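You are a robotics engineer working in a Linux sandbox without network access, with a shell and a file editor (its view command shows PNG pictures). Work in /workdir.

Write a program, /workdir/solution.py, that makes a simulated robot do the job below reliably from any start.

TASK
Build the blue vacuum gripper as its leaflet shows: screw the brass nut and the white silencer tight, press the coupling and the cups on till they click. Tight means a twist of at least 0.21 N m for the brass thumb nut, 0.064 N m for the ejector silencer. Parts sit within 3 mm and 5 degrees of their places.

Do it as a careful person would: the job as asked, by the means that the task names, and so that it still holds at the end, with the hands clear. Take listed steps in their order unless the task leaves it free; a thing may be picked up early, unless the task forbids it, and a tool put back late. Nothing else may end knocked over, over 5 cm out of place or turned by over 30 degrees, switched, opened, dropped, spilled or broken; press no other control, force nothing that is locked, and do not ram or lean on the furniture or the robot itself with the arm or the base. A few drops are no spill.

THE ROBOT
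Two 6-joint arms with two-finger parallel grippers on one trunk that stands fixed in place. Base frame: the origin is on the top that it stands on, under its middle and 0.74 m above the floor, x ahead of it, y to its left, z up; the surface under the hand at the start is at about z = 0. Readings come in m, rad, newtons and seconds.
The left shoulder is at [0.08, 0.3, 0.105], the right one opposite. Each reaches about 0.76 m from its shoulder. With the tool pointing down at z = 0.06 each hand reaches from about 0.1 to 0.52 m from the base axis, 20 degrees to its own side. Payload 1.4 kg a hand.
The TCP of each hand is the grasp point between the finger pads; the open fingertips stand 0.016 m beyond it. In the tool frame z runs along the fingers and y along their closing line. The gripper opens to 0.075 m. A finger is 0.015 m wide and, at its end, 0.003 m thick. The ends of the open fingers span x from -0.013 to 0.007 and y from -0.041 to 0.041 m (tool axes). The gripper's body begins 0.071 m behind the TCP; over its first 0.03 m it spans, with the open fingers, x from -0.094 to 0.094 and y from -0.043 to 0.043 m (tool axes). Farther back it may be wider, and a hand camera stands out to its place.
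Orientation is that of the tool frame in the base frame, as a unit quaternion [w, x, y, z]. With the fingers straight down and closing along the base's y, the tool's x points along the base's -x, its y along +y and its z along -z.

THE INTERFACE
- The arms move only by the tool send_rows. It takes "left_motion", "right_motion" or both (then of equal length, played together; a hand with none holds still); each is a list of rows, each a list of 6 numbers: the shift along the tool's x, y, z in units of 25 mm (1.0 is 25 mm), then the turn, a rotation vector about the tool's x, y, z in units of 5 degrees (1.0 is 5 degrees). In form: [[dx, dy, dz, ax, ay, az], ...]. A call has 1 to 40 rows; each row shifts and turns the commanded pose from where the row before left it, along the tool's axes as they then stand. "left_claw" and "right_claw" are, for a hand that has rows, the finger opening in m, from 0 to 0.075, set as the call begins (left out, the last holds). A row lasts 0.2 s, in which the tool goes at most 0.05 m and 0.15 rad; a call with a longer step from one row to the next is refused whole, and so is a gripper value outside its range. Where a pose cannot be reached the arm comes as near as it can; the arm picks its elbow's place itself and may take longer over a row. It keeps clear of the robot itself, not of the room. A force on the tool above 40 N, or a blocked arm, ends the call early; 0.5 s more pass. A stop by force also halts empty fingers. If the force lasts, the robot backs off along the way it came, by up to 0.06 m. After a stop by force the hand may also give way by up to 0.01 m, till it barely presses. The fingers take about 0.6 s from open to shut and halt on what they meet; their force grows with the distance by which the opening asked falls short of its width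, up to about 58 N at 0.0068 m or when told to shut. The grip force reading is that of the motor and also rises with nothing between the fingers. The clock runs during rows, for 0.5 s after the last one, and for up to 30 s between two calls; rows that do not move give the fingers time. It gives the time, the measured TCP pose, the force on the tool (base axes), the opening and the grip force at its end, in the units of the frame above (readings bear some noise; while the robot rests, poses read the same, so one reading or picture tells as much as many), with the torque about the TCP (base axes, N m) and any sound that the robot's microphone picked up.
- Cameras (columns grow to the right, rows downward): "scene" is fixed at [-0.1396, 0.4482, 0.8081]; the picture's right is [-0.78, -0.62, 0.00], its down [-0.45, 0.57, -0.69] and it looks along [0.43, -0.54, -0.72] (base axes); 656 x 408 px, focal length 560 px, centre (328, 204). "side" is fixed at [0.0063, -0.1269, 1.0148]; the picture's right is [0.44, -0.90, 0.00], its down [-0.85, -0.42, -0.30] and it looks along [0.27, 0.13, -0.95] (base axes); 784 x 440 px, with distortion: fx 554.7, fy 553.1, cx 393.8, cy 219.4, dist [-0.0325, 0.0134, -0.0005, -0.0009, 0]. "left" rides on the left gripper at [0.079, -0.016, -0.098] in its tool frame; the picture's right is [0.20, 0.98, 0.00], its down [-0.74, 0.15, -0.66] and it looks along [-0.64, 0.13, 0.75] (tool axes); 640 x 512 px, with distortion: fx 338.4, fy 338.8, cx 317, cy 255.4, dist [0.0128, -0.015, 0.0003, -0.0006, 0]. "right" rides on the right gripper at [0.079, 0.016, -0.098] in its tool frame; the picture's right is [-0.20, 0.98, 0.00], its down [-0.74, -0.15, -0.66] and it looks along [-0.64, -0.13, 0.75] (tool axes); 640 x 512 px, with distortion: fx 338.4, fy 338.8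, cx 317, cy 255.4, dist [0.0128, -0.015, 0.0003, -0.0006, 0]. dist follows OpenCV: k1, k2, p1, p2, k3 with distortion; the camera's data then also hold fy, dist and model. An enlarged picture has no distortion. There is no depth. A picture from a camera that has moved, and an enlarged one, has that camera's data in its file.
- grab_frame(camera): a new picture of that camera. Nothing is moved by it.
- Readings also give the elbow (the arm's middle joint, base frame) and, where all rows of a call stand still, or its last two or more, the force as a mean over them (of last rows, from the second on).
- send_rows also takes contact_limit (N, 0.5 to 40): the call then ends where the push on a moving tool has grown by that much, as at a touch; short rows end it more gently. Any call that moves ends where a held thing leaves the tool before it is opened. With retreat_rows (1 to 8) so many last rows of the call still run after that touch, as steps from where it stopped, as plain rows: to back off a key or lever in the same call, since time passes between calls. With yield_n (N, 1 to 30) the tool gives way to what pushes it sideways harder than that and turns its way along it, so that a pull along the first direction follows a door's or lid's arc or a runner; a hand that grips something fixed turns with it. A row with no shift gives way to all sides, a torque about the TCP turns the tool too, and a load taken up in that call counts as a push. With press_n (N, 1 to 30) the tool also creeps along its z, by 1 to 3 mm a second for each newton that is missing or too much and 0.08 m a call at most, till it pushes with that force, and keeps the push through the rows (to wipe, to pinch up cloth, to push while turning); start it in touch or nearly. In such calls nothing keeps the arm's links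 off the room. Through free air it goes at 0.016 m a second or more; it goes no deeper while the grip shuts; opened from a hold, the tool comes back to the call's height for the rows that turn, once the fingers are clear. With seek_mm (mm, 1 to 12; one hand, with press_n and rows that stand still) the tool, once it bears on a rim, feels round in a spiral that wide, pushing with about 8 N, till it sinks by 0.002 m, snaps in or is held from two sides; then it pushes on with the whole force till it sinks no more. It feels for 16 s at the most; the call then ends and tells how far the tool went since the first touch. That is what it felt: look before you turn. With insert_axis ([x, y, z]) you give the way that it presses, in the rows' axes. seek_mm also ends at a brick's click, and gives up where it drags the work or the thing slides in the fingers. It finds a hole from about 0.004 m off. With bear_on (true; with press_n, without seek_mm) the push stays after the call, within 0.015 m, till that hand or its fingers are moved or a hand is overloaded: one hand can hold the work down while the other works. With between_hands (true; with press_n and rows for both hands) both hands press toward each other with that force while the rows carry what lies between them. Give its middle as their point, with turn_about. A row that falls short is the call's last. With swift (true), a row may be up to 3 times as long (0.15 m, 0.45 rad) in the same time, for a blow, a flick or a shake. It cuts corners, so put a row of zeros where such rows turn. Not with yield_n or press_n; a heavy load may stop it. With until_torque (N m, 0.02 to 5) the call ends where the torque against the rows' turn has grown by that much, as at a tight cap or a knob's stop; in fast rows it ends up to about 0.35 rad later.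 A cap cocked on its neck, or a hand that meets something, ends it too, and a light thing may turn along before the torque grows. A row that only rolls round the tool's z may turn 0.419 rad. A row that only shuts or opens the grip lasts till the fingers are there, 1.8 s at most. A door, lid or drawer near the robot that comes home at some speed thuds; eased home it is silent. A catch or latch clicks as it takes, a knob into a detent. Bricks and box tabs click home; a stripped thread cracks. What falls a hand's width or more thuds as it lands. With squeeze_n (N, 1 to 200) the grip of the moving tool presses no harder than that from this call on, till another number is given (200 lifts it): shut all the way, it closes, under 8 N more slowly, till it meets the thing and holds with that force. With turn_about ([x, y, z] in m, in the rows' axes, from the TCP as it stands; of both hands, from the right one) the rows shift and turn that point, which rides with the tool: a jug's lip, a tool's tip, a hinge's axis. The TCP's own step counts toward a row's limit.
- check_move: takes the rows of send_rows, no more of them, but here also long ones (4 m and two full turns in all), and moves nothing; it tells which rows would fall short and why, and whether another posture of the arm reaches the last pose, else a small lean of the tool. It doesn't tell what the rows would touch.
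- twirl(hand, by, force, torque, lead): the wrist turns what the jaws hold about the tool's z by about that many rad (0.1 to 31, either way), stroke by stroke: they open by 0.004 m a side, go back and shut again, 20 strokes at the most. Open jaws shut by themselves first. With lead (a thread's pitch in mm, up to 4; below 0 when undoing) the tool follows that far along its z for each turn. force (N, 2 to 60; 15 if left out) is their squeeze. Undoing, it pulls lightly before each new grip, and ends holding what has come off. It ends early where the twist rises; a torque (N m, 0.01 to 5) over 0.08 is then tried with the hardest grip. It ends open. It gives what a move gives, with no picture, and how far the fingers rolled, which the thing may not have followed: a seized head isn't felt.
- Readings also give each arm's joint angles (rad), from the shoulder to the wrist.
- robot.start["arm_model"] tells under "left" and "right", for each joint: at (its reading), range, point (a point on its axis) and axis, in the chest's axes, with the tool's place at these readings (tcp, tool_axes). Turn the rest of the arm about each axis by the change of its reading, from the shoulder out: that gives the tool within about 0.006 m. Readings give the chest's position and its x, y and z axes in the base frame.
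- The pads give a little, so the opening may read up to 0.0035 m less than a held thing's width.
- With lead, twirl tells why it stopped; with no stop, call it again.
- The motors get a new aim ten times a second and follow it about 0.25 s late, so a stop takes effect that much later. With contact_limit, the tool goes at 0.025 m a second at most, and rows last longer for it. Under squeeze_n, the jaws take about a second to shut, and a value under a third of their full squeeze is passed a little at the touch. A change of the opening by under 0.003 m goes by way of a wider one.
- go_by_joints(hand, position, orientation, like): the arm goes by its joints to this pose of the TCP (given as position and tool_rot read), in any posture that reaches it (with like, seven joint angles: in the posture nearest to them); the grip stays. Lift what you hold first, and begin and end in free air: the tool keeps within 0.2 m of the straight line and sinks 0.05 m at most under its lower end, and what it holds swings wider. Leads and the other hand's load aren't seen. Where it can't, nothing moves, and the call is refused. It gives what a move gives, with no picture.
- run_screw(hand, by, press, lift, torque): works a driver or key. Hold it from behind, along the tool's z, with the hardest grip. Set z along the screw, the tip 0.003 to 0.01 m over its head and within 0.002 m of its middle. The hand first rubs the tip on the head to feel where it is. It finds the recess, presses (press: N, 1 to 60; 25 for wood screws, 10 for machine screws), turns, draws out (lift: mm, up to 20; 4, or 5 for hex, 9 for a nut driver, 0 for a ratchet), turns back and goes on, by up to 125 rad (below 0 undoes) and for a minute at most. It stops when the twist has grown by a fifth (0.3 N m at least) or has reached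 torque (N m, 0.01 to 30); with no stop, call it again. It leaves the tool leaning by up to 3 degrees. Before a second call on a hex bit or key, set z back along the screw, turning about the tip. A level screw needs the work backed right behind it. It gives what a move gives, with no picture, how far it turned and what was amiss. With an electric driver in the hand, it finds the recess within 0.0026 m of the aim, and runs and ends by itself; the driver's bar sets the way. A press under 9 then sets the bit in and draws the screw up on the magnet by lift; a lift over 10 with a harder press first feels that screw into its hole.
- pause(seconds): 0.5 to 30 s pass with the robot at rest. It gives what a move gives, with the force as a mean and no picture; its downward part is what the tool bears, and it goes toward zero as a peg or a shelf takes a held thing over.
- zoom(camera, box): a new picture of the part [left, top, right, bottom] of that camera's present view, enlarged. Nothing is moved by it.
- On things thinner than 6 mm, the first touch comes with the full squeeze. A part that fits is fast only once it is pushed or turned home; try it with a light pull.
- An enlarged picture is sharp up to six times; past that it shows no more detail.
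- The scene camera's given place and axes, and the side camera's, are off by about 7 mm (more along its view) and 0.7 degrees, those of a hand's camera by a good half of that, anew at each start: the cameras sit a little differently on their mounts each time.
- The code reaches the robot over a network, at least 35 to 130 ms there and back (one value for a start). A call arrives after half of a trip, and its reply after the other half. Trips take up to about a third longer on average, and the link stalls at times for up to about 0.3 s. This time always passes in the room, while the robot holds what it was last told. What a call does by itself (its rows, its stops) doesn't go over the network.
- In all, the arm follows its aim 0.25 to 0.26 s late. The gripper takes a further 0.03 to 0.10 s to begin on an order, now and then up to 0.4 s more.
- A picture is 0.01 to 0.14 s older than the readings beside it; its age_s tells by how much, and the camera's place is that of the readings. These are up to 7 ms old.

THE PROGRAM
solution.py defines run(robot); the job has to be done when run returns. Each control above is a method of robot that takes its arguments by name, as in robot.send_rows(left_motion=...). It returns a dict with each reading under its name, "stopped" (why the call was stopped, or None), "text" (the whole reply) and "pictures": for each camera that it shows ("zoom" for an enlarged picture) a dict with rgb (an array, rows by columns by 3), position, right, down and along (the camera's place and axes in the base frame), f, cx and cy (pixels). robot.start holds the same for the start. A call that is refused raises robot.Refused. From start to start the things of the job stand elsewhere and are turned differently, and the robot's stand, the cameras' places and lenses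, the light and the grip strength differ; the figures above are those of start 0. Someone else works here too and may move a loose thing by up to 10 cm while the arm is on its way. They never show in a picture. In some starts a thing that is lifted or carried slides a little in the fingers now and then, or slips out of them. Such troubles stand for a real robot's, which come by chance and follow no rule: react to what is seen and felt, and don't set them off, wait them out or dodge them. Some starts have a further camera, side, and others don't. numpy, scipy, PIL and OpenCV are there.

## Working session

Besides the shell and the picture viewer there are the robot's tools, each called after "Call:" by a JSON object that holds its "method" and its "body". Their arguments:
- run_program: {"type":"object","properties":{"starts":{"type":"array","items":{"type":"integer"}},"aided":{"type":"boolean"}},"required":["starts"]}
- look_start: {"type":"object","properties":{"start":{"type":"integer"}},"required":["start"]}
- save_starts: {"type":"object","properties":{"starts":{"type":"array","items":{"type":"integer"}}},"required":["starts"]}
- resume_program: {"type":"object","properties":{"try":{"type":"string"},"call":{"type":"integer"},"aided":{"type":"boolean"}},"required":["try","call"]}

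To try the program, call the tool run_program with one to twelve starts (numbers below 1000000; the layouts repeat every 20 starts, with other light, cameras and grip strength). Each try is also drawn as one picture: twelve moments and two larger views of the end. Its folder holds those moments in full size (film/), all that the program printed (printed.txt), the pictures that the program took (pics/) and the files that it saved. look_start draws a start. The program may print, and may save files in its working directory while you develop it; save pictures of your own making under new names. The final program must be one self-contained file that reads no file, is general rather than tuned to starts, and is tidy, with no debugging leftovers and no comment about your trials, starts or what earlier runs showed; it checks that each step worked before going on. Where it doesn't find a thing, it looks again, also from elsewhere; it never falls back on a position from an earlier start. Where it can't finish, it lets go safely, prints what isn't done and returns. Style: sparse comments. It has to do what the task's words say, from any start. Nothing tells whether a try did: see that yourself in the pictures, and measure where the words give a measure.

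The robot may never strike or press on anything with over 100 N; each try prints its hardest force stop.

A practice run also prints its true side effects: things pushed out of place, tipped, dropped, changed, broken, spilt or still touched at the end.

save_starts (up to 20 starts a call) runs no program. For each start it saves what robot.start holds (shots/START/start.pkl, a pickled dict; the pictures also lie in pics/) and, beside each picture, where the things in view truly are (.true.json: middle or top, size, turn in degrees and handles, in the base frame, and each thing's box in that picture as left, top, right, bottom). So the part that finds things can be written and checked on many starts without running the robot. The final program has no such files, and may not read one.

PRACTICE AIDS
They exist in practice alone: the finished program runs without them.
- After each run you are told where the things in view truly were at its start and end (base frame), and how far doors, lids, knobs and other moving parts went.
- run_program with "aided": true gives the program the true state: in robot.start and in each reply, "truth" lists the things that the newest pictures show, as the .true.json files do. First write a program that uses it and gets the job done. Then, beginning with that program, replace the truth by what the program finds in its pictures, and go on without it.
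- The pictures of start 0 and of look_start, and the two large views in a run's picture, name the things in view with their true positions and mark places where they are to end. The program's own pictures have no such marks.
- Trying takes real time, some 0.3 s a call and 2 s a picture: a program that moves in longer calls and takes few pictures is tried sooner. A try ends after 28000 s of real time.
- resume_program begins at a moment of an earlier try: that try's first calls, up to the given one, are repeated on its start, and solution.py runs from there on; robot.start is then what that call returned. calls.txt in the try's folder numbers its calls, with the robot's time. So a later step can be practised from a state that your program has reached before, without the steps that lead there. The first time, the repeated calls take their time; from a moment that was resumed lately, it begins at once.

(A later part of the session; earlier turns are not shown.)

```bash
cd /workdir && cat dev/p4_cell.py
```

```text
# ---------------------------------------------------------------- the bench

SURE = 4.0  # the score of a part that has been fitted in an enlarged picture


class Leaflet:
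    """The card behind the body. It counts as standing at every place that the mat has not been seen at."""
    FOOTS, RIGHTS = grid(np.arange(148, 205, 4), np.arange(-343, -87, 5))
    WIDTH = 420

    def __init__(self):
        marks = [(7, y, -44) for y in np.linspace(10, self.WIDTH - 10, 20)]
        marks += [(x, y, -44) for x in (15, 50, 90) for step in (7, 15, 25) for y in (step, self.WIDTH - step)]
        self.marks = (np.array(marks) + np.c_[self.FOOTS, self.RIGHTS, 0 * self.FOOTS][:, None]) * MM
        self.against = np.zeros(len(self.marks))

    def thing(self):
        likely = self.against < self.against.min() + 3
        rights = self.RIGHTS[likely]
        return leaflet(self.FOOTS[likely].min() - 5, rights.min() - 5, rights.max() + self.WIDTH + 5)

    def observe(self, view, body, mat):
        points = apply(body, self.marks)
        self.against += (view.lookup(mat, points) & (norm(points - view.eye) < 0.42)).sum(1)


class Bench:
    """What is known of the bench, and the ways of the arms over it."""

    def __init__(self, robot):
        self.arms = [Arm(robot, side) for side in ('right', 'left')]
        self.body = None
        self.fitted = []  # parts on the body, in its frame
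        self.started = None  # a part that is on its mate, but not yet known to be home
        self.loose = []
        self.fallen = False  # the plate may lie anyhow
        self.leaflet = Leaflet()
        self.places = self.doubt = None  # places on the mat, and how much each still needs a look
        self.outlooks, self.visited = {}, []
        self.dice = np.random.default_rng(0)

    def assembly(self):
        return placed(BODY + STAND + self.fitted + ([self.started] if self.started else []), self.body)

    def fixtures(self):
        if self.body is None:
            return [POLE, BACK]
        return [POLE, BACK] + self.assembly() + placed(NEIGHBOURS + [self.leaflet.thing()], self.body)

    def other(self, arm):
        return self.arms[arm is self.arms[0]]

    def obstacles(self, arm, but=None):
        """What is in this arm's way while the other one is parked."""
        other = self.other(arm)
        return self.fixtures() + [thing for thing in self.loose if thing is not but] + other.bulk(self.parking(other))

    # -- moving about

    def parking(self, arm):
        return np.array([-0.2 if self.body is None else -0.9, -0.41, 1.86, 1.44, np.pi / 2, 0])

    def raised(self, arm, q):
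        """Joint angles over q, with the hand leaning outward as far as the wrist needs it."""
        tool = arm.tool(q)
        outward = cross(unit((tool[:3, 3] - arm.points[0]) * [1, 1, 0]), UP)
        rise, tilt = grid([0.02, 0.045, 0.075, 0.11], np.array([0, 5, 10, 16, 24, 34]) * DEG)
        options = arm.joints_for(nudged(tool, np.c_[np.outer(rise, UP), np.outer(tilt, outward)]), q)
        return [row[reachable(row)][0] for row in options.reshape(4, -1, 6) if reachable(row).any()]

    def route(self, arm, goal, opening):
        """Corners of a short free way to the goal, if possible higher than any loose part can stand."""
        things = self.fixtures() + self.loose + self.other(arm).bulk()
        ends = np.array([arm.q, goal])
        room, places = arm.gaps(ends, things, opening, arm.held), arm.tool(ends)[:, :3, 3]
        slack, known = room - 0.2 * np.abs(room) - 1 * MM, {}

        def free(a, b, margin):
            key = a.tobytes() + b.tobytes()
            if key not in known:
                path = arm.sweep(a, b, 0.012)
                far = norm(arm.tool(path)[:, None, :3, 3] - places)
                known[key] = arm.gaps(path, things, opening, arm.held), (slack + 0.2 * far).min(1)
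            gaps, need = known[key]
            return (gaps > np.minimum(need, margin)).all()

        def length(way):
            corners = arm.tool(np.array(way))[:, :3, 3]
            return len(way) + norm(np.diff(corners, axis=0)).sum() + 0.3 * (corners[1:-1, 2] < 0.07).sum()

        starts, goals = ([q] + self.raised(arm, q) for q in ends)
        folded = [np.r_[q[0], self.parking(arm)[1:5], q[5]] for q in ends]
        ways = [[ends[0], a, b, goal] for a in starts for b in goals]
        ways += [[ends[0], a, *middle, b, goal] for a in starts for b in goals
                 for middle in (folded[:1], folded[1:], [np.mean(folded, axis=0)], folded)]
        ways.sort(key=length)
        for margin in np.array([12, 7, 3]) * MM:
            for way in ways:
                legs = [(a, b) for a, b in zip(way, way[1:]) if (a != b).any()]
                if all(free(a, b, margin) for a, b in sorted(legs, key=lambda leg: norm(leg[0] - leg[1]))):
                    return [b for _, b in legs]
        return self.wander(arm, ends, partial(free, margin=6 * MM))[1:]

    def wander(self, arm, ends, free):
        """A way between two postures, found by growing a tree of random steps from each."""
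        trees = [[[q]] for q in ends]
        for k in range(3000):
            own, other = trees[k % 2], trees[1 - k % 2]
            target = self.dice.uniform(ends.min(0) - 0.5, ends.max(0) + 0.5).clip(*(arm.limits + [0.05, -0.05]).T)
            way = min(own, key=lambda way: norm(way[-1] - target))
            q = way[-1] + (target - way[-1]) * self.dice.uniform(0.1, 0.7)
            if lean(arm.tool(q)) > 140 * DEG and arm.tool(q)[2, 3] > 0.07 and free(way[-1], q):
                own.append(way + [q])
                link = min(other, key=lambda way: norm(way[-1] - q))
                if free(q, link[-1]):
                    return link + own[-1][::-1] if k % 2 else own[-1] + link[::-1]
        raise Trouble(f'no free way for the {arm.side} arm')

    def go(self, arm, goal, opening=None):
        if not reachable(goal):
            raise Trouble(f'the {arm.side} arm cannot reach the place')
        way = self.route(arm, goal, max(arm.width, opening or 0))
        note('travel', arm.side, len(way), arm.tool(goal)[:3, 3], level=1)  #D
        for corner in way:
            arm.follow(arm.sweep(arm.q, corner, 0.025 if arm.held else 0.036), opening, wait=1)

    def park(self, arm):
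        if np.abs(self.parking(arm) - arm.q).max() > 0.1:
            self.go(arm, self.parking(arm))

    def travel(self, arm, goal, opening=None):
        self.park(self.other(arm))
        self.go(arm, goal, opening)

    # -- finding the body

    def sight_body(self, arm, view, others, wide=False):
        """Fits the body in a hand camera's picture and adds that to the arm's sightings."""
        things = placed(BODY, self.body)
        others = others + arm.fingers() + placed(self.fitted, self.body)
        fit = fit_pose([view], things, others, 5 * MM, (5 * MM, 1.5 * DEG), 2.5 * MM)
        if wide and fit.support < 0.75:
            fit = max(fit, search_pose(view, things, others), key=lambda fit: fit.support)
        fit = fit_pose([view], placed(BODY, fit.pose), others, 0, (5 * MM, 2 * DEG), 1 * MM)
        show(view, 'body', placed(BODY, fit.pose), others, f'{fit.support:.2f} {fit.count}')  #D
        note('body', arm.side, round(fit.support, 2), fit.count, difference(fit.pose, self.body) * 1e3)  #D
        least = 60 if wide else 20 if fit.support > 0.8 else 40
        if fit.support < 0.55 or fit.count < least or not wide and lean(fit.pose) > 1.4 * DEG:
            return None
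        spread = 2 * np.linalg.inv(fit.information + np.eye(6)) + np.diag([0.4 * MM] * 3 + [2e-3] * 3) ** 2
        arm.sightings.append((view.q, inverse(view.pose) @ fit.pose, np.linalg.cholesky(np.linalg.inv(spread)).T))
        return fit.pose

    def guess_body(self, view):
        """The pose of the biggest blue top that is about as long as the body."""
        _, labels = cv2.connectedComponents(view.colours()['blue'].astype(np.uint8))
        best, pose = 0, None
        for k in np.flatnonzero(np.bincount(labels.ravel())[1:] > 500) + 1:
            points = view.on_level(np.argwhere(labels == k)[:, ::-1], BODY_TOP - 3 * MM)[:, :2]
            middle, size, angle = cv2.minAreaRect(points.astype(np.float32))
            if 0.16 < max(size) < 0.27 and 0.05 < min(size) < 0.13 and len(points) > best:
                yaw = (angle + 90 * (size[0] > size[1]) + 90) % 180 - 90
                best, pose = len(points), frame([*middle, BODY_TOP]) @ spun(yaw * DEG)
        return pose

    def find_body(self):
        arm = self.arms[0]
        for reach, bearing, yaw, tilt in ((0.17, 30, 40, 15), (0.17, 55, 65, 15), (0.2, 10, 15, 15), (0.24, 40, 40, 25),
                                          (0.2, 55, 40, 5), (0.2, 20, 60, 5), (0.28, 55, 70, 25)):
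            place = arm.points[0] * [1, 1, 0] + rot(UP * bearing * DEG) @ [reach, 0, 0.17]
            self.go(arm, arm.joints_for(hand_pose(yaw * DEG, tilt * DEG, place)))
            view = arm.look()
            show(view, 'find')  #D
            arm.seated = arm.seated or arm.find_seat()
            self.body = self.guess_body(view)
            if self.body is not None:
                seen = self.sight_body(arm, arm.look(self.body[:3, 3], 0.22), [], wide=True)
                if seen is not None:
                    self.body = arm.calibrate(frame([*seen[:2, 3], BODY_TOP]), free=True)
                    return
            self.body = None
        raise Trouble('the blue body was not found')

    def calibrate(self, arm):
        """Views the body from three postures that differ as much as they can."""
        q, cameras = self.viewpoints(arm)
        marks = apply(self.body, BODY[0].shape.corners[:4])
        worth = []
        for arm.lens.pose in cameras:
            pixels = arm.lens.pixel(marks)
            shown = arm.lens.shows(pixels, 25) & (pixels[:, 1] < 235) & (arm.lens.depth(marks) > 0.05)
            way = arm.lens.eye - self.body[:3, 3]
            worth.append(shown.mean() ** 2 * unit(way)[2] / max(norm(way), 0.2))
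        worth = np.array(worth)
        for _ in range(8):
            if len(arm.sightings) >= 3 and arm.seated:
                break
            novelty = np.min([norm(q - seen[0]) for seen in arm.sightings] + [np.ones(len(q))], axis=0)
            best = np.argmax(worth * novelty)
            worth[norm(q - q[best]) < 0.2] = 0
            try:
                self.travel(arm, q[best])
            except Trouble:
                continue
            arm.seated = arm.seated or arm.find_seat()
            if self.sight_body(arm, arm.look(self.body[:3, 3], 0.2), [], wide=True) is not None:
                first = arm is self.arms[0]
                self.body = arm.calibrate(frame([*self.body[:2, 3], BODY_TOP]) if first else self.body, free=first)
                self.observe(arm)
        note('calibrated', arm.side, arm.errors * 1e3, difference(self.body, frame()) * 1e3)  #D
        if len(arm.sightings) < 2 or not arm.seated:
            raise Trouble(f'the {arm.side} hand could not be calibrated on the body')

    # -- finding the parts

    def viewpoints(self, arm):
        """Free postures high over the mat, and where the camera is in each."""
        if arm not in self.outlooks:
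            reach, bearing, yaw, tilt, height = grid([0.16, 0.24, 0.32, 0.4], np.arange(-45, 106, 15) * arm.inward,
                                                     np.arange(-90, 91, 30), [0, 0.3], [0.145, 0.2])
            places = arm.points[0] * [1, 1, 0] + (rot(np.outer(bearing * DEG, UP))[..., 0].T * reach).T
            q = arm.joints_for(hand_pose((bearing + yaw) * DEG, tilt, places + np.outer(height, UP)), margin=0.06)
            q = q[reachable(q)]
            self.outlooks[arm] = q[arm.gaps(q, self.obstacles(arm), WIDEST) > 25 * MM]
        return self.outlooks[arm], arm.camera(self.outlooks[arm])

    def room(self, points, things):
        """How far each place on the mat is from the fixtures and those things."""
        things = things + self.fixtures() + [arm.foot()[0] for arm in self.arms]
        return clearance(points[:, None] + np.outer([0, 0.02], UP), np.zeros(1), things, -1, 0.1)

    def lay_out_mat(self):
        x, y = grid(np.arange(-0.36, 0.25, 0.02), np.arange(TAPES[0] - 0.01, TAPES[1] + 0.02, 0.02))
        points = apply(self.body, np.c_[x, y, np.full(len(x), 0.012 - BODY_TOP)])
        far = x > 0.14
        keep = ((self.room(points, []) > 0) | far) & (points[:, 0] > -0.02)
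        self.places, self.doubt = points[keep], np.where(far, 0.3, 1)[keep]

    def masks(self, arm, view, colours):
        """Which pixels nothing known stands in front of, and which of them show the mat."""
        own = arm.bulk()[:-1] + ([arm.held.at(arm.tool() @ arm.held.pose)] if arm.held else [])
        free = ~view.cover(own + self.other(arm).bulk() + [POLE] + self.assembly(), 5)
        self.leaflet.observe(view, self.body, colours['mat'] & free)
        points = view.on_level(np.moveaxis(np.indices(view.size[::-1])[::-1], 0, -1), 0)
        ahead, across, _ = np.moveaxis(apply(inverse(self.body), points), -1, 0)
        ground = free & ~view.cover(self.fixtures(), 5) & (norm(points - view.eye) < 0.6) & (points[..., 0] > -0.06)
        ground &= (across > TAPES[0] - 0.08) & (across < TAPES[1] + 0.08) & (ahead < 0.32)
        for tape in TAPES:
            near = colours['brass'] & ground & (np.abs(across - tape) < 0.02)
            if near.any() and np.ptp(points[near][:, 0]) > 0.07:
                colours['brass'] &= np.abs(across - np.median(across[near])) > 7.5 * MM
        return free, ground

    def observe(self, arm):
        """Updates the loose parts from a whole picture."""
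        view = arm.look()
        colours = view.colours()
        free, ground = self.masks(arm, view, colours)
        others = arm.fingers() + self.assembly()

        def confirmed(thing, support=0.65, count=30):
            """Whether the thing's edges are where they should be; a flat thing is moved onto them."""
            flat = thing.name in FLAT
            yaw = 8 * DEG if flat or attitude(thing.pose) == 1 else 1e-4
            spread = (5 * MM, 5 * MM, 1 * MM, 0.3 * DEG, 0.3 * DEG, yaw)
            fit = fit_pose([view], [thing], others, (8 if flat else 4) * MM, spread, (5 if flat else 1.5) * MM)
            if flat and fit.support > 0.65 and fit.count > 55:
                thing.pose = fit.pose
            return fit.support > support and fit.count > count

        for old in self.loose:
            if old.name in FLAT and view.lookup(free, old.middle) and confirmed(old):
                free &= ~view.cover([old], 4)
        found = [thing for thing in spot(view, colours, free, ground)
                 if norm(thing.middle - view.eye) < 0.5 and (not attitude(thing.pose) or confirmed(thing, 0.25, 36))]
        for old in list(self.loose):
            twin = next((new for new in found if norm(new.middle - old.middle) < 22 * MM), None)
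            if twin is None:
                inner = (apply(old.pose, old.shape.corners) + 3 * old.middle) / 4
                if view.lookup(colours['mat'] & free, inner).mean() > 0.7 and not confirmed(old):
                    self.loose.remove(old)
            elif twin.name == old.name:
                if twin.score > old.score * (0.6 if norm(twin.middle - old.middle) > 12 * MM else 1):
                    old.pose, old.score = twin.pose, twin.score
                found.remove(twin)
            elif twin.score > old.score and not confirmed(old):
                self.loose.remove(old)
            else:
                found.remove(twin)
        for thing in found:
            flats = [old for old in self.loose if old.name in FLAT]
            if self.room(np.array([[*thing.middle[:2], 0.008]]), flats)[0] > 2 * MM:
                thing.score *= 1.3 if confirmed(thing) else 1
                self.loose.append(thing)
        if self.fallen and not any(old.score >= SURE or confirmed(old) for old in self.loose if old.name == 'plate'):
            self.seek_plate(arm, view, colours)
        self.doubt[view.lookup(ground, self.places, 8) & view.lookup(free, self.places + 0.02 * UP, 8)
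                   & (norm(self.places - view.eye) < 0.45)] = 0
        show(view, 'observe', self.loose, free=ground)  #D
        note('observe', arm.side, round(self.doubt.sum()), [f'{t.name[:3]}{lean(t.pose) / DEG:.0f}' for t in self.loose])  #D

    def seek_plate(self, arm, view, colours):
        """Looks for a plate that has fallen against the body or onto another part."""
        loose = [thing for thing in self.loose if thing.name != 'plate']
        own = arm.bulk()[:-1] + self.other(arm).bulk()
        pale = [POLE] + placed(STAND + NEIGHBOURS + [self.leaflet.thing()], self.body)
        pale += [thing for thing in loose if thing.name in KINDS['pale']]
        near = view.cover([Thing('near', Lathe([(300, 0), (300, 1)]), self.body)])
        free = near & ~(view.cover(own + pale, 3) & ~view.cover(placed(BODY, self.body)))
        plate = spot_askew(view, colours['pale'], free & ~view.cover(own, 3), arm.fingers() + self.assembly(), self.dice)
        if plate:
            self.loose = loose + [plate]

    def in_view(self, arm):
        """The places on the mat that the arm's lens should show past the fingers and the body."""
        pixels, way = arm.lens.pixel(self.places), arm.lens.eye - self.places
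        beside = (pixels[:, 1] < 185) | (pixels[:, 1] < 330) & (np.abs(pixels[:, 0] - 320 + 45 * arm.inward) > 210)
        over = apply(inverse(self.body), self.places + way * 0.025 / way[:, 2:])
        return arm.lens.shows(pixels, 25) & beside & (norm(way) < 0.42) & (BODY[0].shape.gap(over) > 0.012)

    def survey(self, enough, least):
        """Looks over the doubtful places until enough() holds or no view is worth that much."""
        for _ in range(16):
            if enough():
                break
            options = []
            for arm in self.arms:
                for q, arm.lens.pose in zip(*self.viewpoints(arm)):
                    shown = self.in_view(arm)
                    again = sum(arm is other and norm(q - seen) < 0.4 for other, seen in self.visited)
                    options.append((self.doubt @ shown / (1 + 0.1 * norm(q - arm.q) + 2 * again), arm, q, shown))
            worth, arm, q, shown = max(options, key=lambda option: option[0])
            if worth < least:
                break
            self.visited.append((arm, q))
            try:
                self.travel(arm, q, WIDEST)
            except Trouble:
                continue
            self.doubt[shown] *= 0.3
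            self.observe(arm)
        return enough()

    def suspect(self, point, reach):
        """Calls for new looks around a point."""
        self.doubt = np.maximum(self.doubt, 3 / (1 + (norm(self.places - point) / reach) ** 4))

    def start(self):
        for arm in self.arms:
            arm.move(hand_pose(0.0, 0.0, arm.tool()[:3, 3] * [0.65, 1, 0] + 0.14 * UP), step=0.036, opening=WIDEST)
            self.park(arm)
        self.find_body()
        self.lay_out_mat()
        for arm in self.arms:
            self.calibrate(arm)
```

```bash
cd /workdir && sed -n 1,400p dev/p5_job.py
```

```text
# ---------------------------------------------------------------- the parts

class Kind:
    """How a part is handled; lengths are given in mm, angles in degrees."""

    def __init__(self, seats, grip, width, entry, caught, tilt=32, topple=20, clicks=False, twist=0.0, rough=1,
                 wobble=0.5):
        self.seats = frame(np.array(seats) * MM)  # where its foot ends up on the body
        self.grip, self.width = grip * MM, width * MM  # the height on it where the pads close, and its width there
        self.opening = min(self.width + 14 * MM, WIDEST)
        self.entry = entry * MM  # how far over its seat it first meets its mate
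        self.caught = caught * MM  # lower than this, it has found its way in
        self.tilt = tilt * DEG  # how far the hand may lean at the seat
        self.topple = topple * DEG  # how far it may lean when let go on the mat
        self.clicks, self.twist = clicks, twist
        self.rough = rough * MM  # how closely its edges can be fitted
        self.wobble = wobble * DEG  # how far it may lean toward a pad
        self.hold = frame(PAD) @ spun(np.pi, SIDEWAYS) @ frame(-UP * self.grip)  # in an upright hand


PART = {
    'stem': Kind([(x, y, -12) for x, y in SOCKETS], 30, 12, 12, 8.5, tilt=70, topple=5),
    'plate': Kind([(0, 0, 5)], 8.5, 56, 30, 15, topple=60),
    'nut': Kind([(0, 0, 14)], 12, 29.4, 11, 10, tilt=4, twist=0.21, rough=2.5),
    'silencer': Kind([(0, -PORT_Y, 3)], 19, 17.2, 8, 6.2, tilt=4, twist=0.064),
    'coupling': Kind([(0, PORT_Y, 3)], 13, 17, 10, 8.9, clicks=True),
    'cup': Kind([(x, y, 27) for x, y in SOCKETS], 19, 26, 8, 5, clicks=True, wobble=3),
}
HOVER = 7 * MM
LEAD = 1.25 * MM / (2 * np.pi)
TILTS = np.array([0, 10, 20, -10, 30, -20, 37, -30, -37, -43, 43]) * DEG
ASKEW = [(frame(), 0)] + [(pose, 3) for sign in (1, -1)
                          for pose in (frame([sign * 3.5 * MM, 0, 0]), spun(sign * 10 * DEG, AHEAD))]
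SPIRAL = [0.68 * np.sqrt(k) * np.array([np.cos(2.4 * k), np.sin(2.4 * k)]) for k in range(22)]
RING = spun(np.arange(8) * 60 * DEG)[:, :3, 0] * 1.2 * MM
PECKS = [[(0, 0), (0, 0), (1.2, 0), (-1.2, 0)], SPIRAL[:8], SPIRAL[8:15], SPIRAL[15:]]  # mm, with a look between


def endwise(hold):
    return abs(hold[1, 2]) > 0.85


def span(name, hold):
    """How wide a part is between the pads."""
    return SHAPES[name].height if endwise(hold) else PART[name].width


def centred(name, hold):
    """The pose in the hand that the closing pads leave a part in."""
    middle = SHAPES[name].centre if endwise(hold) else UP * PART[name].grip
    if name == 'plate':
        across = hold[:3, 2 if endwise(hold) else 0]
        turn = swing(across, SIDEWAYS * np.sign(across[1])) @ hold[:3, :3]
    else:
        axis = SIDEWAYS * np.sign(hold[1, 2]) if endwise(hold) else unit(hold[:3, 2] * [1, 0, 1])
        level = AHEAD if endwise(hold) else SIDEWAYS
        turn = np.c_[cross(level, axis), level, axis]
    return frame(apply(hold, middle) * [1, 0, 1], turn) @ frame(-middle)


def snug(name, hold):
    """Whether the fingers keep off the places where the part is wider than at the grip."""
    corners = apply(hold, SHAPES[name].corners)
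    proud = corners[np.abs(corners[:, 1]) > span(name, hold) / 2 + 1.5 * MM]
    return (FINGER[0].gap(proud * [1, 0, 1]) > 1.5 * MM).all()


def backward(tools):
    """The way back along the fingers that rises by one unit."""
    return tools[..., :3, 2] / tools[..., 2:3, 2]


def on_mat(name, poses, place):
    """The poses shifted so that the part touches the mat with its middle over the place."""
    middle, low = apply(poses, SHAPES[name].centre), apply(poses, SHAPES[name].corners)[..., 2].min(-1)
    return shifted(poses, (place - middle) * [1, 1, 0] - np.multiply.outer(low, UP))


@dataclass
class Plan:
    cost: float
    arm: Arm
    grasp: np.ndarray
    rise: float
    opening: float
    hold: np.ndarray
    release: np.ndarray = None  # where the part is let go on the mat, if it can't go straight to a seat
    rest: np.ndarray = None  # and how it then lies


class Planner(Bench):
    """Chooses arms, grips and ways of setting parts down."""

    def __init__(self, robot):
        super().__init__(robot)
        self.setbacks = 0
        self.barred = []  # plans whose grip the arm could not get to

    def rate(self, arm, tools, rise, width, opening, but=None, way=UP, least=1.5 * MM):
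        """The cost of shutting to a width at each tool pose, coming from that far above; setbacks shuffle the costs."""
        cost = np.full(len(tools), np.inf)
        q = arm.joints_for(shifted(tools[:, None], np.array([[0], [0.5], [1]]) * rise * way[..., None, :]), margin=0.04)
        ok = np.flatnonzero(reachable(q).all(1))
        if len(ok):
            gap = np.minimum(arm.gaps(q[ok], self.obstacles(arm, but), opening).min(1),
                             arm.gaps(q[ok, 0], [thing for thing in self.loose if thing is not but], width))
            spare = np.minimum(q[ok] - arm.limits[:, 0], arm.limits[:, 1] - q[ok]).min((1, 2))
            cost[ok] = np.where(gap > least, 12 * MM / gap.clip(MM, 14 * MM) + 0.15 * q[ok, 0, 5] ** 2
                                + 0.1 / spare.clip(0.04, 0.2), np.inf)
        return cost + (np.pi - lean(tools)) / (20 * DEG) + self.dice.uniform(0, self.setbacks, len(tools))

    def grips(self, thing, point, yaws, opening, extra=0.0, level=np.eye(3)):
        """For each tilt, arm and row of yaws, the best way of taking a part at a point; plain grips come first."""
        point = apply(thing.pose, point)
        ground = max(apply(thing.pose, thing.shape.corners)[:, 2].min(), 0)
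        for (askew, penalty), tilt in product(ASKEW, TILTS):
            tools = frame(point, level) @ hand_pose(yaws, tilt) @ askew @ frame(-PAD)
            tips, shut = (apply(tools[0, 0], np.vstack(both_fingers(finger_section(0), width)))[:, 2].min()
                          for width in (opening, 0))
            higher = max(ground + 1.5 * MM - tips, 0)
            if shut + higher > point[2] - 2 * MM:
                continue
            tools, rise = shifted(tools, UP * higher), thing.top + 10 * MM - tips - higher
            flat, width = np.concatenate(tools), span(thing.name, inverse(tools[0, 0]) @ thing.pose)
            for arm in self.arms:
                costs = self.rate(arm, flat, rise, width, opening, thing, backward(flat)).reshape(yaws.shape)
                costs += 3 * max(norm(point - arm.points[0]) - 0.3, 0) + penalty + extra
                for plan in self.barred:
                    if plan.arm is arm:
                        costs[norm(difference(tools, plan.grasp) * np.repeat([15, 1], 3)) < 0.3] = np.inf
                for cost, tool in zip(costs.min(1), tools[range(len(tools)), costs.argmin(1)]):
                    hold = centred(thing.name, inverse(tool) @ thing.pose)
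                    if np.isfinite(cost) and snug(thing.name, hold):
                        yield Plan(cost, arm, tool, rise, opening, hold)

    def plate_grips(self, thing):
        """The ways of taking the plate: across its width, or by its upper edge where it stands steeply."""
        point, opening, level = UP * PART['plate'].grip, PART['plate'].opening, thing.pose[:3, :3]
        if attitude(thing.pose) == 1:
            upper = np.sign(level[2, 0])
            point, opening = thing.shape.centre + upper * 22 * MM * AHEAD, 26 * MM
            level = level @ rot(upper * 90 * DEG * SIDEWAYS)
        for off in np.array([0, 14, -14, 28, -28]) * MM:
            yield from self.grips(thing, point + off * SIDEWAYS, np.c_[[-90, 90]] * DEG, opening, 333 * abs(off), level)

    def grasps(self, thing):
        """The ways of taking a part. One that lies hemmed in is taken by its ends, or turned by the closing pads."""
        kind, length = PART[thing.name], thing.shape.height
        if thing.name == 'plate':
            return self.plate_grips(thing)
        if attitude(thing.pose) != 1:
            return self.grips(thing, UP * kind.grip, np.arange(-180, 180, 15)[None] * DEG, kind.opening)
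        along, plans = np.arctan2(*thing.pose[1::-1, 2]) + np.array([[0], [np.pi]]), []
        for height, slants, opening, extra in ((kind.grip, [0], kind.opening, 0),
                                               (kind.grip, [-20, -10, 10, 20], kind.opening + 7 * MM, 1),
                                               (length / 2, [85, 90, 95], length + 14 * MM, 2),
                                               (kind.grip, [-44, -36, -28, 28, 36, 44], kind.opening + 20 * MM, 5)):
            plans += self.grips(thing, UP * height, along + np.array(slants) * DEG, opening, extra)
            if any(plan.cost < 8 for plan in plans):
                break
        return plans

    def free_seats(self, name):
        taken = [thing.pose for thing in self.fitted if thing.name == name]
        return [seat for seat in PART[name].seats if all(flat_distance(seat, pose) > 10 * MM for pose in taken)]

    def stroke(self, arm, name, hold):
        """The cost and the spins of the longest free clockwise turn of a part on its thread."""
        kind, spins = PART[name], -np.arange(0, 720, 8) * DEG
        tools = self.body @ kind.seats[0] @ spun(spins[:45]) @ inverse(hold)
        cost = np.tile(self.rate(arm, tools, kind.entry + HOVER, kind.width, kind.opening), 2)
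        options = [(cost[k:k + count].mean() + 40 / count, spins[k:k + count])
                   for k in range(45) for count in range(9, 27, 2)]
        return min(options, key=lambda option: option[0])

    def placing(self, arm, name, hold, seats=None):
        """The cost of fitting a part that is held so, and its pose on the body for that."""
        kind = PART[name]
        if np.pi - lean(hold) > kind.tilt:
            return np.inf, None
        if kind.twist:
            cost, spins = self.stroke(arm, name, hold)
            return cost, kind.seats[0] @ spun(spins[0])
        spins = spun(np.arange(0, 360, 180 if name == 'plate' else 15) * DEG)
        seats = np.concatenate([seat @ spins for seat in seats or self.free_seats(name)])
        cost = self.rate(arm, self.body @ seats @ inverse(hold), kind.entry + HOVER, kind.width, kind.width + 8 * MM)
        return cost.min(), seats[cost.argmin()]

    def direct(self, thing):
        """The best plan that takes a part straight to a seat, or None."""
        best = None
        for plan in self.grasps(thing):
            if best is not None and best.cost < 3.5 + (np.pi - lean(plan.grasp)) / (10 * DEG):
                break
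            plan.cost += self.placing(plan.arm, thing.name, plan.hold)[0]
            if plan.cost < (np.inf if best is None else best.cost):
                best = plan
        return best

    def spots(self, thing, near):
        """Free places on the mat for a part, well apart, the nearest first."""
        need, chosen = thing.shape.reach + 20 * MM, []
        free = self.room(self.places, [other for other in self.loose if other is not thing]) > need
        places = self.places[free]
        unsure = (norm(places[:, None] - self.places) < need) @ self.doubt.clip(0, 1)
        for place in places[np.argsort(norm(places - near) + 0.05 * unsure)]:
            if all(norm(place - other) > 0.055 for other in chosen):
                chosen.append(place)
        return chosen[:14]

    def landings(self, thing, plan, place, wanted):
        """The ways of setting a part down at a place in one of the wanted attitudes, the cheapest first."""
        kind = PART[thing.name]
        leans = np.unique(lean(RESTS[thing.name]).round(3))
        rests, slack, yaws = grid(np.unique(np.r_[leans, -leans]), np.unique(np.linspace(-1, 1, 5) * kind.topple),
                                  np.arange(0, 360, 15) * DEG)
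        release, rest = (on_mat(thing.name, spun(yaws) @ spun(a, SIDEWAYS), place) for a in (rests + slack, rests))
        tools = release @ inverse(plan.hold)
        ok = np.flatnonzero(np.isin(attitude(rest), wanted) & (lean(tools) > 125 * DEG))
        if not len(ok):
            return []
        width = span(thing.name, plan.hold)
        cost = self.rate(plan.arm, tools[ok], 15 * MM, width, width + 9 * MM, thing) + np.abs(slack[ok]) / (5 * DEG)
        return [replace(plan, cost=plan.cost + cost[k], release=release[ok[k]], rest=rest[ok[k]])
                for k in np.argsort(cost) if np.isfinite(cost[k])]

    def relays(self, thing, wanted):
        """For each free spot, the ways of moving a part there, the cheapest first."""
        plans = list(self.grasps(thing))
        if wanted == attitude(thing.pose):
            plans = sorted(plans, key=lambda plan: plan.cost)[:3]
        for place in self.spots(thing, self.body[:3, 3] - [0.11, 0, 0]) if plans else []:
            yield sorted((way for plan in plans for way in self.landings(thing, plan, place, wanted)),
                         key=lambda way: way.cost)

    def righting(self, thing):
        """A plan that brings a fallen part a quarter turn nearer to upright, or None."""
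        if attitude(thing.pose):
            return next((ways[0] for ways in self.relays(thing, attitude(thing.pose) - 1) if ways), None)

    def shifting(self, thing):
        """A plan that moves a part to where more can be done with it, or None."""
        index, tries = self.loose.index(thing), 0
        try:
            for ways in self.relays(thing, attitude(thing.pose)):
                for way in ways[:24:4] if attitude(thing.pose) == 1 else ways[:1]:
                    moved = self.loose[index] = thing.at(way.rest)
                    if self.direct(moved) or self.righting(moved):
                        return way
                    self.loose[index], tries = thing, tries + 1
                if tries > 16:
                    return None
        finally:
            self.loose[index] = thing

    def blocker(self, thing):
        """A loose neighbour that has to go before the hands can get at a part, or None."""
        everything = self.loose
        gaps = {other: thing.shape.gap(apply(inverse(thing.pose), other.middle)) for other in everything
                if other is not thing and other.name in PART}
        try:
            for other in [None] + sorted((other for other in gaps if gaps[other] < 0.06), key=gaps.get):
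                self.loose = [kept for kept in self.loose if kept is not other]
                if any(self.grasps(thing)):
                    return other
        finally:
            self.loose = everything

    def choose(self, name):
        """The next part of that kind to take, and the plan for it."""
        things = [thing for thing in self.loose if thing.name == name]
        things.sort(key=lambda thing: (attitude(thing.pose), flat_distance(thing.pose, self.body)))
        for method in (self.direct, self.righting, self.shifting):
            for thing in things:
                plan = method(thing)
                if plan is not None:
                    note('PLAN', name, method.__name__, thing.middle, plan.arm.side, round(plan.cost, 1), 'tilt', round(180 - lean(plan.grasp) / DEG), None if plan.rest is None else plan.rest[:3, 3])  #D
                    return thing, plan
        for thing in things:
            other = self.blocker(thing)
            for ways in self.relays(other, attitude(other.pose)) if other else []:
                if ways and flat_distance(ways[0].rest, thing.pose) > thing.shape.reach + 0.07:
                    note('PLAN', other.name, 'clearing', other.middle, ways[0].arm.side, 'tilt 0', ways[0].rest[:3, 3])  #D
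                    return other, ways[0]
        for thing in things:
            self.loose.remove(thing)
            self.suspect(thing.middle, 0.04)
        raise Trouble(f'no hand can take the {name}')


# ---------------------------------------------------------------- the job

class Job(Planner):

    # -- taking a part

    def refine(self, arm, thing):
        """Fits a resting part in an enlarged picture; false if it isn't there."""
        view = arm.look(thing.middle, 2 * thing.shape.reach + 0.025)
        others = arm.fingers() + [other for other in self.fixtures() + self.loose if other is not thing]
        round_, rough = thing.name != 'plate' and attitude(thing.pose) != 1, PART[thing.name].rough
        rise, tilt = (6 * MM, 6 * DEG) if self.fallen else (2 * MM, 0.7 * DEG)
        spread = (5 * MM, 5 * MM, rise, tilt, tilt, 1e-4 if round_ else 8 * DEG)
        centre, fits = frame(thing.shape.centre), []
        for yaw in (0,) if round_ else (0, 7, -7):
            for flip in (0,) if thing.name == 'plate' else (0, 1):
                pose = thing.pose @ centre @ spun(flip * np.pi, SIDEWAYS)
                guess = thing.at(nudged(pose, np.r_[0, 0, 0, UP * yaw * DEG]) @ inverse(centre))
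                fit = fit_pose([view], [guess], others, 7 * MM, spread, max(rough, (1.5 if round_ else 3) * MM))
                fit = fit_pose([view], [thing.at(fit.pose)], others, 0, spread, rough)
                fits.append((fit.support - 0.1 * flip, fit))
            worth, fit = max(fits, key=lambda result: result[0])
            if worth > 0.7:
                break
        show(view, 'part', [thing.at(fit.pose)], others, f'{fit.support:.2f}')  #D
        note('part', thing.name, [round(float(f.support), 2) for _, f in fits], fit.count, fit.pose[:3, 3], difference(fit.pose, thing.pose) * 1e3)  #D
        if fit.support > 0.5:
            thing.pose, thing.score = fit.pose, SURE
        return fit.support > 0.5

    def pick(self, thing, plan):
        arm, before = plan.arm, thing.pose
        self.barred.append(plan)
        self.travel(arm, arm.joints_for(shifted(plan.grasp, backward(plan.grasp) * plan.rise)), plan.opening)
        self.barred.pop()
        found = self.refine(arm, thing)
        thing.score = SURE * found
        self.observe(arm)
        if not found and not (thing in self.loose and thing.score and self.refine(arm, thing)):
            self.loose = [other for other in self.loose if other is not thing]
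            self.suspect(thing.middle, 0.1)
            raise Trouble(f'the {thing.name} is not where it was seen')
        grasp, way = thing.pose @ inverse(before) @ plan.grasp, backward(plan.grasp)
        cost = self.rate(arm, grasp[None], plan.rise, span(thing.name, plan.hold), plan.opening, thing, way, least=0)
        if norm(difference(grasp, plan.grasp)[3:]) > 15 * DEG or not np.isfinite(cost[0]):
            raise Trouble(f'the {thing.name} needs another grip')
        self.barred.append(plan)
        arm.settle(shifted(grasp, way * plan.rise), 3 * MM, 1)
        arm.move(shifted(grasp, way * 2 * MM))
        arm.settle(grasp, 1.5 * MM)
        self.barred.pop()
        note('in tool', difference(inverse(arm.tool()) @ thing.pose, inverse(grasp) @ thing.pose) * 1e3)  #D
        arm.shut(28)
        arm.held = thing.at(centred(thing.name, inverse(arm.tool()) @ thing.pose))
        self.loose = [other for other in self.loose if other is not thing]
        if self.holds(arm):
            arm.lift(0.02, way)
            if self.see_held(arm) or not self.refine(arm, thing):
                return
            arm.move(grasp, touching=True)  # the part is still on the mat: put back what was taken instead
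        arm.open(plan.opening)
        self.suspect(thing.middle, 0.06)
        arm.lift(plan.rise, way)
        raise Trouble(f'the fingers missed the {thing.name}')

    def holds(self, arm):
        return arm.held is not None and -8 * MM < arm.width - span(arm.held.name, arm.held.pose) < 2.5 * MM

    def see_held(self, arm, view=None):
        """Fits the held part in a picture, as it may have slid or turned between the pads; false if it isn't seen."""
        view = view or arm.look(apply(arm.tool(), arm.held.middle), 2 * arm.held.shape.reach + 0.02)
        if not self.holds(arm):
            raise Trouble(f'the {arm.held.name} slipped out')
        world, view.pose = view.pose, inverse(arm.tool()) @ view.pose
        held, kind, fingers = arm.held, PART[arm.held.name], arm.fingers(frame())
        rough, away = max(kind.rough, 1.2 * MM), unit((held.middle - view.eye) * [1, 0, 1])
        spread = (1.5 * MM, 0.15 * MM + kind.wobble * kind.grip, 1.5 * MM, kind.wobble, 3 * DEG, kind.wobble)

        def worth(fit):
            slide = np.square(difference(fit.pose, held.pose) / np.repeat([3 * MM, 3 * DEG], 3)).sum()
            return fit.support - 0.2 * slide / (1 + slide)

        fits = [fit_pose([view], [held], fingers, 0, spread, rough)]
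        for depth, turn in product((0, 4, -4), (0, 6, -6, 12, -12, 18, -18, 25, -25)):
            pose = frame(PAD + away * depth * MM) @ spun(turn * DEG, SIDEWAYS) @ frame(-PAD) @ held.pose
            pose = centred(held.name, fit_pose([view], [held.at(pose)], fingers, 8 * MM, spread, 2 * MM).pose)
            fits.append(fit_pose([view], [held.at(pose)], fingers, 0, spread, rough))
            if max(map(worth, fits)) > 0.65:
                break
        fit = max(fits, key=worth)
        show(view, 'held', [arm.held.at(fit.pose)], fingers, f'{fit.support:.2f}')  #D
        note('held', arm.held.name, [round(float(f.support), 2) for f in fits[:2] + [fit]], len(fits), fit.count, fit.pose[:3, 3], difference(fit.pose, arm.held.pose) * 1e3, 'axis', fit.pose[:2, 2] * 1e3)  #D
        view.pose = world
        if fit.support > 0.45:
            arm.held = held.at(fit.pose)
        return fit.support > 0.45

    # -- setting a part down

    def release(self, arm, rise=0.03):
        arm.ease([arm.tool()] * 4, (1.5, 0.5), touching=True)
        arm.open(max(arm.width, span(arm.held.name, arm.held.pose)) + 10 * MM)
        arm.lift(rise)

    def set_down(self, arm, plan):
        self.travel(arm, arm.joints_for(shifted(plan.release @ inverse(arm.held.pose), UP * 15 * MM)))
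        self.see_held(arm)
        thing, goal = arm.held.at(plan.rest), plan.release @ inverse(arm.held.pose)
```

```bash
cd /workdir && sed -n 400,720p dev/p5_job.py
```

```text
        thing, goal = arm.held.at(plan.rest), plan.release @ inverse(arm.held.pose)
        arm.ease(steps(arm.tool(), goal, 7) + [goal] * 4, (1.8, 0.6), np.linspace(0, 1.5, 11), touching=True)
        thing.pose, thing.score = shifted(thing.pose, self.miss(arm, goal) * [1, 1, 0]), 0.5
        self.loose.append(thing)
        self.release(arm, thing.at(plan.release).top + 5 * MM)

    def put_away(self, arm):
        """Sets the held part down at the nearest free spot, upright if possible."""
        plan = Plan(0, arm, None, 0, 0, arm.held.pose)
        for wanted in (0, (1, 2)):
            for place in self.spots(arm.held, arm.tool()[:3, 3]):
                ways = self.landings(arm.held, plan, place, wanted)
                if ways:
                    return self.set_down(arm, ways[0])
        raise Trouble(f'there is no place for the {arm.held.name}')

    def let_go(self, arm):
        """The last resort: lowers the held part onto whatever is under it."""
        if arm.held:
            q = arm.joints_for(shifted(arm.tool(), np.outer(np.arange(0, -0.3, -3 * MM), UP)), arm.q, margin=0.003)
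            gaps = arm.gaps(np.nan_to_num(q), self.obstacles(arm), arm.width, arm.held)
            count = np.argmin(np.r_[reachable(q) & (gaps > min(gaps[0], 3 * MM) - MM), False])
            arm.follow(q[max(count - 1, 0) % 3:max(count, 1):3], touching=True)
            self.release(arm)

    # -- fitting a part

    def miss(self, arm, goal):
        """Where the held part's foot is, from where that tool pose would put it."""
        return apply(arm.tool() - goal, arm.held.pose[:3, 3])

    def sight_seat(self, arm, seat):
        """Looks at the held part and the body together; gives the tool pose that seats the part."""
        name = arm.held.name
        view = arm.look() if name == 'plate' else arm.look(apply(self.body @ seat, UP * PART[name].entry), 0.115)
        self.see_held(arm, view)
        target = self.body @ seat
        if self.sight_body(arm, view, [arm.held.at(arm.tool() @ arm.held.pose)]) is not None:
            arm.calibrate(self.body)
            seen = arm.camera() @ arm.sightings[-1][1] @ seat
            note('seen-nominal', (seen - target)[:3, 3])  #D
            target = shifted(target, (seen - target)[:3, 3] / 2)
        note('align', name, difference(arm.tool() @ arm.held.pose, target) * 1e3)  #D
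        return target @ inverse(arm.held.pose)

    def engage(self, arm, goal, pecks):
        """Sets the held part down lightly around its mate until it sinks in; gives the goal as felt, or None."""
        kind = PART[arm.held.name]
        level, rim, ahead = kind.entry, kind.entry, unit(cross(goal[:3, 1], UP))
        for a, b in pecks:
            offset = (a * ahead + b * cross(UP, ahead)) * MM
            for _ in range(4):
                over, under = (shifted(goal, offset + UP * z) for z in (level + 3 * MM, max(level - 9 * MM, 0)))
                arm.ease(steps(arm.tool(), over, 2) + [over] * 2 + steps(over, under, 6) + [under] * 2, (2.0, 0.9),
                         touching=True)
                miss = self.miss(arm, goal)
                note('peck', arm.held.name, offset, 'miss', miss, 'F', arm.force * 1.0, arm.heard)  #D
                rim = max(rim, miss[2])
                if max(kind.caught, rim - 4 * MM) < miss[2] < rim - 0.8 * MM:  # on the lip: stir it in
                    here = shifted(under, (miss - offset) * [0.5, 0.5, 0])
                    arm.ease([*shifted(here, RING), here, here], (2.0, 0.9), touching=True)
                    miss = self.miss(arm, goal)
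                    note('stir', arm.held.name, 'miss', miss, 'F', arm.force * 1.0, arm.heard)  #D
                if miss[2] < kind.caught and norm((miss - offset / 2)[:2]) < 4 * MM:
                    return shifted(goal, (miss + offset) * [0.3, 0.3, 0])
                if miss[2] > level - 4 * MM:
                    break
                level = miss[2]
            arm.correct(0.6 * (miss - offset) * [1, 1, 0])

    def press(self, arm, goal):
        """Pushes the part that has found its way in, harder and harder, until it is home."""
        kind = PART[arm.held.name]
        count = int(max(self.miss(arm, goal)[2], 0) / (3 * MM)) + 1
        path = steps(arm.tool(), goal, count) + [goal] * 3
        for force in (6, 11, 15, 19, 24, 29) if kind.clicks else (3, 6, 9):
            arm.ease(path, (1.6, 0.7), np.linspace(force - 3, force, len(path)), touching=True)
            path, miss = [goal] * 4, self.miss(arm, goal)
            note('press', force, miss, 'F', arm.force * 1.0, arm.heard)  #D
            if miss[2] < 2 * MM and (not kind.clicks or 'snap' in arm.heard or 'click' in arm.heard):
                return True
            if norm(miss[:2]) > 3.5 * MM or force > 10 and miss[2] > kind.caught - 1.8 * MM:
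                return False
        return miss[2] < 1 * MM and self.started is not None  # it may have clicked before this grip

    def seat_of(self, thing):
        return frame([*thing.pose[:2, 3], PART[thing.name].seats[0, 2, 3]], thing.pose[:3, :3])

    def height(self):
        return self.started.pose[2, 3] - self.seat_of(self.started)[2, 3]

    def set_height(self, height):
        self.started.pose = shifted(self.seat_of(self.started), UP * max(height, 0))

    def inspect(self, arm):
        """Looks how high the started part stands over its seat; gives how sure that is."""
        thing, kind = self.started, PART[self.started.name]
        view = arm.look(apply(self.body, thing.middle), 0.16 if thing.name == 'plate' else 0.11)
        seen = self.sight_body(arm, view, placed([thing], self.body))
        if seen is not None:
            arm.calibrate(self.body)
        spread, fits = (0.6 * MM, 0.6 * MM, 5 * MM, 1.5 * DEG, 1.5 * DEG, DEG), []
        for body in (self.body,) if seen is None else (seen, self.body):
            others = arm.fingers() + placed(BODY[:1] + self.fitted, body)
            for rise in np.array([0, 2, -2, 4.5]) * MM:
                guess = thing.at(body @ shifted(thing.pose, UP * rise))
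                fit = fit_pose([view], [guess], others, 0, spread, max(kind.rough, 1.5 * MM))
                height = (inverse(body @ self.seat_of(thing)) @ fit.pose)[2, 3]
                fits.append((fit.support + 0.1 * (rise == 0), fit, height))
            if fits[0][1].support > 0.65:
                break
        _, fit, height = max(fits, key=lambda result: result[0])
        show(view, 'fitted', [thing.at(fit.pose)], others, f'{fit.support:.2f}')  #D
        note('INSPECT', thing.name, np.array([f[1].support for f in fits]), fit.count, 'height', height * 1e3, 'was', self.height() * 1e3)  #D
        if fit.support < 0.45:
            return fit_pose([view], placed([thing], self.body), others, 4 * MM, (2 * MM, DEG), kind.rough).support - 0.1
        self.set_height(height)
        return fit.support

    def verify(self, arm):
        """Makes sure that the started part is still on its mate."""
        thing, support = self.started, self.inspect(arm)
        if support < 0.45:
            arm.lift(0.012, opening=WIDEST, wait=2)
            support = max(support, self.inspect(arm))
        if support < 0.3:
            self.started = None
            self.suspect(self.body[:3, 3], 0.15)
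            raise Trouble(f'the {thing.name} did not stay in its place')
        if self.height() > PART[thing.name].caught + 1.5 * MM:
            self.abandon(f'the {thing.name} has not gone in')

    def abandon(self, reason):
        """Counts the started part as loose again."""
        self.loose += placed([self.started], self.body)
        self.started = None
        raise Trouble(reason)

    def accept(self):
        if self.height() > 2.5 * MM:
            raise Trouble(f'the {self.started.name} is not home')
        self.set_height(0)
        self.fitted.append(self.started)
        self.started, self.fallen, self.setbacks, self.barred = None, False, 0, []

    def fit(self, arm):
        name, kind = arm.held.name, PART[arm.held.name]
        cost, seat = self.placing(arm, name, arm.held.pose)
        if not np.isfinite(cost):
            raise Trouble(f'the {name} cannot be fitted as it is held')
        over = shifted(self.body @ seat @ inverse(arm.held.pose), UP * (kind.entry + HOVER))
        self.travel(arm, arm.joints_for(over))
        goal, arm.heard = self.sight_seat(arm, seat), ''
        for pecks in PECKS:
            over = shifted(goal, UP * (kind.entry + 4 * MM))
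            arm.ease(steps(arm.tool(), over, 4) + [over] * 5)
            goal = self.sight_seat(arm, seat)
            felt = self.engage(arm, goal, pecks)
            if felt is not None and (kind.twist or self.press(arm, felt)):
                self.started = arm.held.at(shifted(seat, UP * max(self.miss(arm, felt)[2], 0)))
                return self.finish(arm)
        arm.lift(kind.entry + HOVER)
        raise Trouble(f'the {name} would not go into its place')

    def finish(self, arm):
        if PART[self.started.name].twist:
            self.screw(arm)
            arm.lift(0.03)
        else:
            self.release(arm)
        self.verify(arm)
        self.accept()

    def resume(self):
        """Takes hold of the started part anew and brings it home."""
        thing, kind = self.started, PART[self.started.name]
        options = [(*self.placing(arm, thing.name, kind.hold, [self.seat_of(thing)]), arm) for arm in self.arms]
        cost, seat, arm = min(options, key=lambda option: option[0])
        if not np.isfinite(cost):
            raise Trouble(f'no hand can get at the {thing.name}')
        thing.pose, goal = shifted(seat, UP * self.height()), self.body @ seat @ inverse(kind.hold)
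        self.travel(arm, arm.joints_for(shifted(goal, UP * (kind.entry + HOVER))), kind.opening)
        self.verify(arm)
        arm.move(shifted(goal, UP * self.height()), opening=kind.opening)
        arm.settle(shifted(goal, UP * self.height()), 1.5 * MM)
        arm.held, arm.heard = thing.at(kind.hold), ''
        if not kind.twist:
            arm.shut(28)
            if not self.holds(arm) or not self.press(arm, goal):
                raise Trouble(f'the {thing.name} would not go home')
        self.finish(arm)

    # -- screwing

    def turn(self, arm, hold, spins, pitch=0.0, **options):
        """Turns the hand about the started part, sinking with it by that much for each rad."""
        heights = np.maximum(self.height() + (spins - spins[0]) * pitch, 0)
        seats = self.seat_of(self.started) @ frame(np.outer(heights, UP)) @ spun(spins)
        self.set_height(heights[-1])
        arm.follow(arm.path(self.body @ seats[1:] @ inverse(hold), near=False), wait=1, **options)

    def wind(self, arm, spins, push, need):
        """Makes one stroke, in short steps near the seat; true once the twist has twice been what is needed."""
        done, firm, least = 0, 0, 4
        while done < len(spins) - 1 and firm < 2:
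            count = max(int((self.height() - 1.5 * MM) / LEAD / -spins[1]), least)
            self.turn(arm, arm.held.pose, spins[done:done + count + 1], LEAD, push=push, touching=True)
            done, firm = done + count, firm + (arm.twist() > need)
            least = 1 if arm.twist() > need else 2 if arm.twist() > 0.4 * need + 0.03 else 4
            note('wind', done, 'h', self.height() * 1e3, 'twist', arm.twist(), 'of', need, 'M', arm.moment * 1e3, 'F', arm.force * 10, 'e', (arm.aim - arm.motor) * 1e3, 'w', arm.width * 1e3, arm.reply[arm.side + '_finger_force'], arm.heard)  #D
            if not self.holds(arm):
                return False
        return firm == 2

    def screw(self, arm):
        """Screws the started part down, with a grip that slips at a twist well over the one it needs."""
        name, kind = self.started.name, PART[self.started.name]
        spins = -np.arange(25) * 8 * DEG
        tools = self.body @ self.seat_of(self.started) @ spun(spins) @ inverse(arm.held.pose)
        free = np.isfinite(self.rate(arm, tools, kind.entry, kind.width, kind.opening))
        spins = spins[:max(np.argmin(np.r_[free, False]) - 1, 0) // 2 * 2 + 1]
        if len(spins) < 7:
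            raise Trouble(f'there is no room to turn the {name}')
        note('span', spins[-1] / DEG, 'height', self.height() * 1e3)  #D
        squeeze, margin, start = 7.5 * kind.twist / kind.width, 1.6, self.height()
        for stroke in range(int(1.5 * kind.entry / LEAD / -spins[-1])):
            arm.shut(squeeze)
            if not self.holds(arm):
                raise Trouble(f'the fingers missed the {name}')
            seated, tight = self.height() < 0.1 * MM, False
            try:
                tight = self.wind(arm, spins, 2.0 * (self.height() > start - 1.5 * MM), margin * kind.twist + 0.02)
            except Trouble as trouble:
                note('SLIP', trouble)  #D
                if 'left the tool' not in str(trouble):
                    raise
            arm.open(kind.opening)
            if tight:
                return
            if seated:
                squeeze, margin = min(1.2 * squeeze, 2 * 7.5 * kind.twist / kind.width), max(margin - 0.1, 1.15)
            here = np.argmin(norm(difference(tools[:len(spins)], arm.tool())[:, 3:]))
            self.turn(arm, kind.hold, np.r_[spins[here], spins[:here:2][::-1], 0], swift=True)
            if stroke % 2 == 0 or self.height() < 1.5 * MM:
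                self.inspect(arm)
            if -spins[-1] * stroke * LEAD > 2.5 * MM and self.height() > max(start - 1 * MM, 3 * MM):
                self.abandon(f'the thread of the {name} does not take')
            arm.held = self.started.at(kind.hold)
        raise Trouble(f'the {name} would not come tight')

    # -- the whole

    def missing(self, name):
        return len(self.free_seats(name)) - sum(thing.name == name for thing in self.loose)

    def advance(self, name):
        """Fits one part of that kind, or moves it to where it can be fitted from."""
        mark(self, name)  #D
        if self.started:
            return self.resume()
        if not self.survey(lambda: self.missing(name) <= 0, 0.3) and self.missing(name) == len(self.free_seats(name)):
            self.doubt[:], self.setbacks = 1, self.setbacks + 1
            raise Trouble(f'the {name} was not found')
        thing, plan = self.choose(name)
        self.pick(thing, plan)
        if plan.release is None:
            self.fit(plan.arm)
        else:
            self.set_down(plan.arm, plan)

    def recover(self):
        """Leaves both hands empty."""
        for arm in self.arms:
            if self.started and arm.held:
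                self.release(arm)
            elif self.holds(arm):
                self.put_away(arm)
            elif arm.held is not None:
                self.suspect(arm.tool()[:3, 3] * [1, 1, 0], 0.1)
                self.fallen = arm.held.name == 'plate'
                arm.open(PART[arm.held.name].opening)

    def complete(self, name):
        reason = 'it was moved about in vain'
        for _ in range(10 + 4 * len(PART[name].seats)):
            try:
                self.recover()
                self.advance(name)
            except Trouble as trouble:
                note('TROUBLE', trouble)  #D
                reason, self.setbacks = trouble, self.setbacks + 0.5
            if not self.free_seats(name):
                return
            if self.setbacks > 4:
                break
        raise Trouble(reason)

    def build(self):
        self.start()
        self.survey(lambda: all(self.missing(name) <= 0 for name in PART), 2.0)
        for name in PART:
            self.complete(name)

    def leave(self):
        last = [partial(step, arm) for step in (self.let_go, self.park) for arm in self.arms]
        for step in [self.recover] * 2 + last:
            try:
                step()
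            except Trouble as trouble:
                print(f'While clearing up: {trouble}.')


def run(robot):
    job = Job(robot)
    try:
        job.build()
    except Trouble as trouble:
        print(f'Stopped: {trouble}.')
    job.leave()
    left = [f'{len(job.free_seats(name))} x {name}' for name in PART if job.free_seats(name)]
    print('Not fitted: ' + ', '.join(left) + '.' if left else 'The gripper is built.')
```

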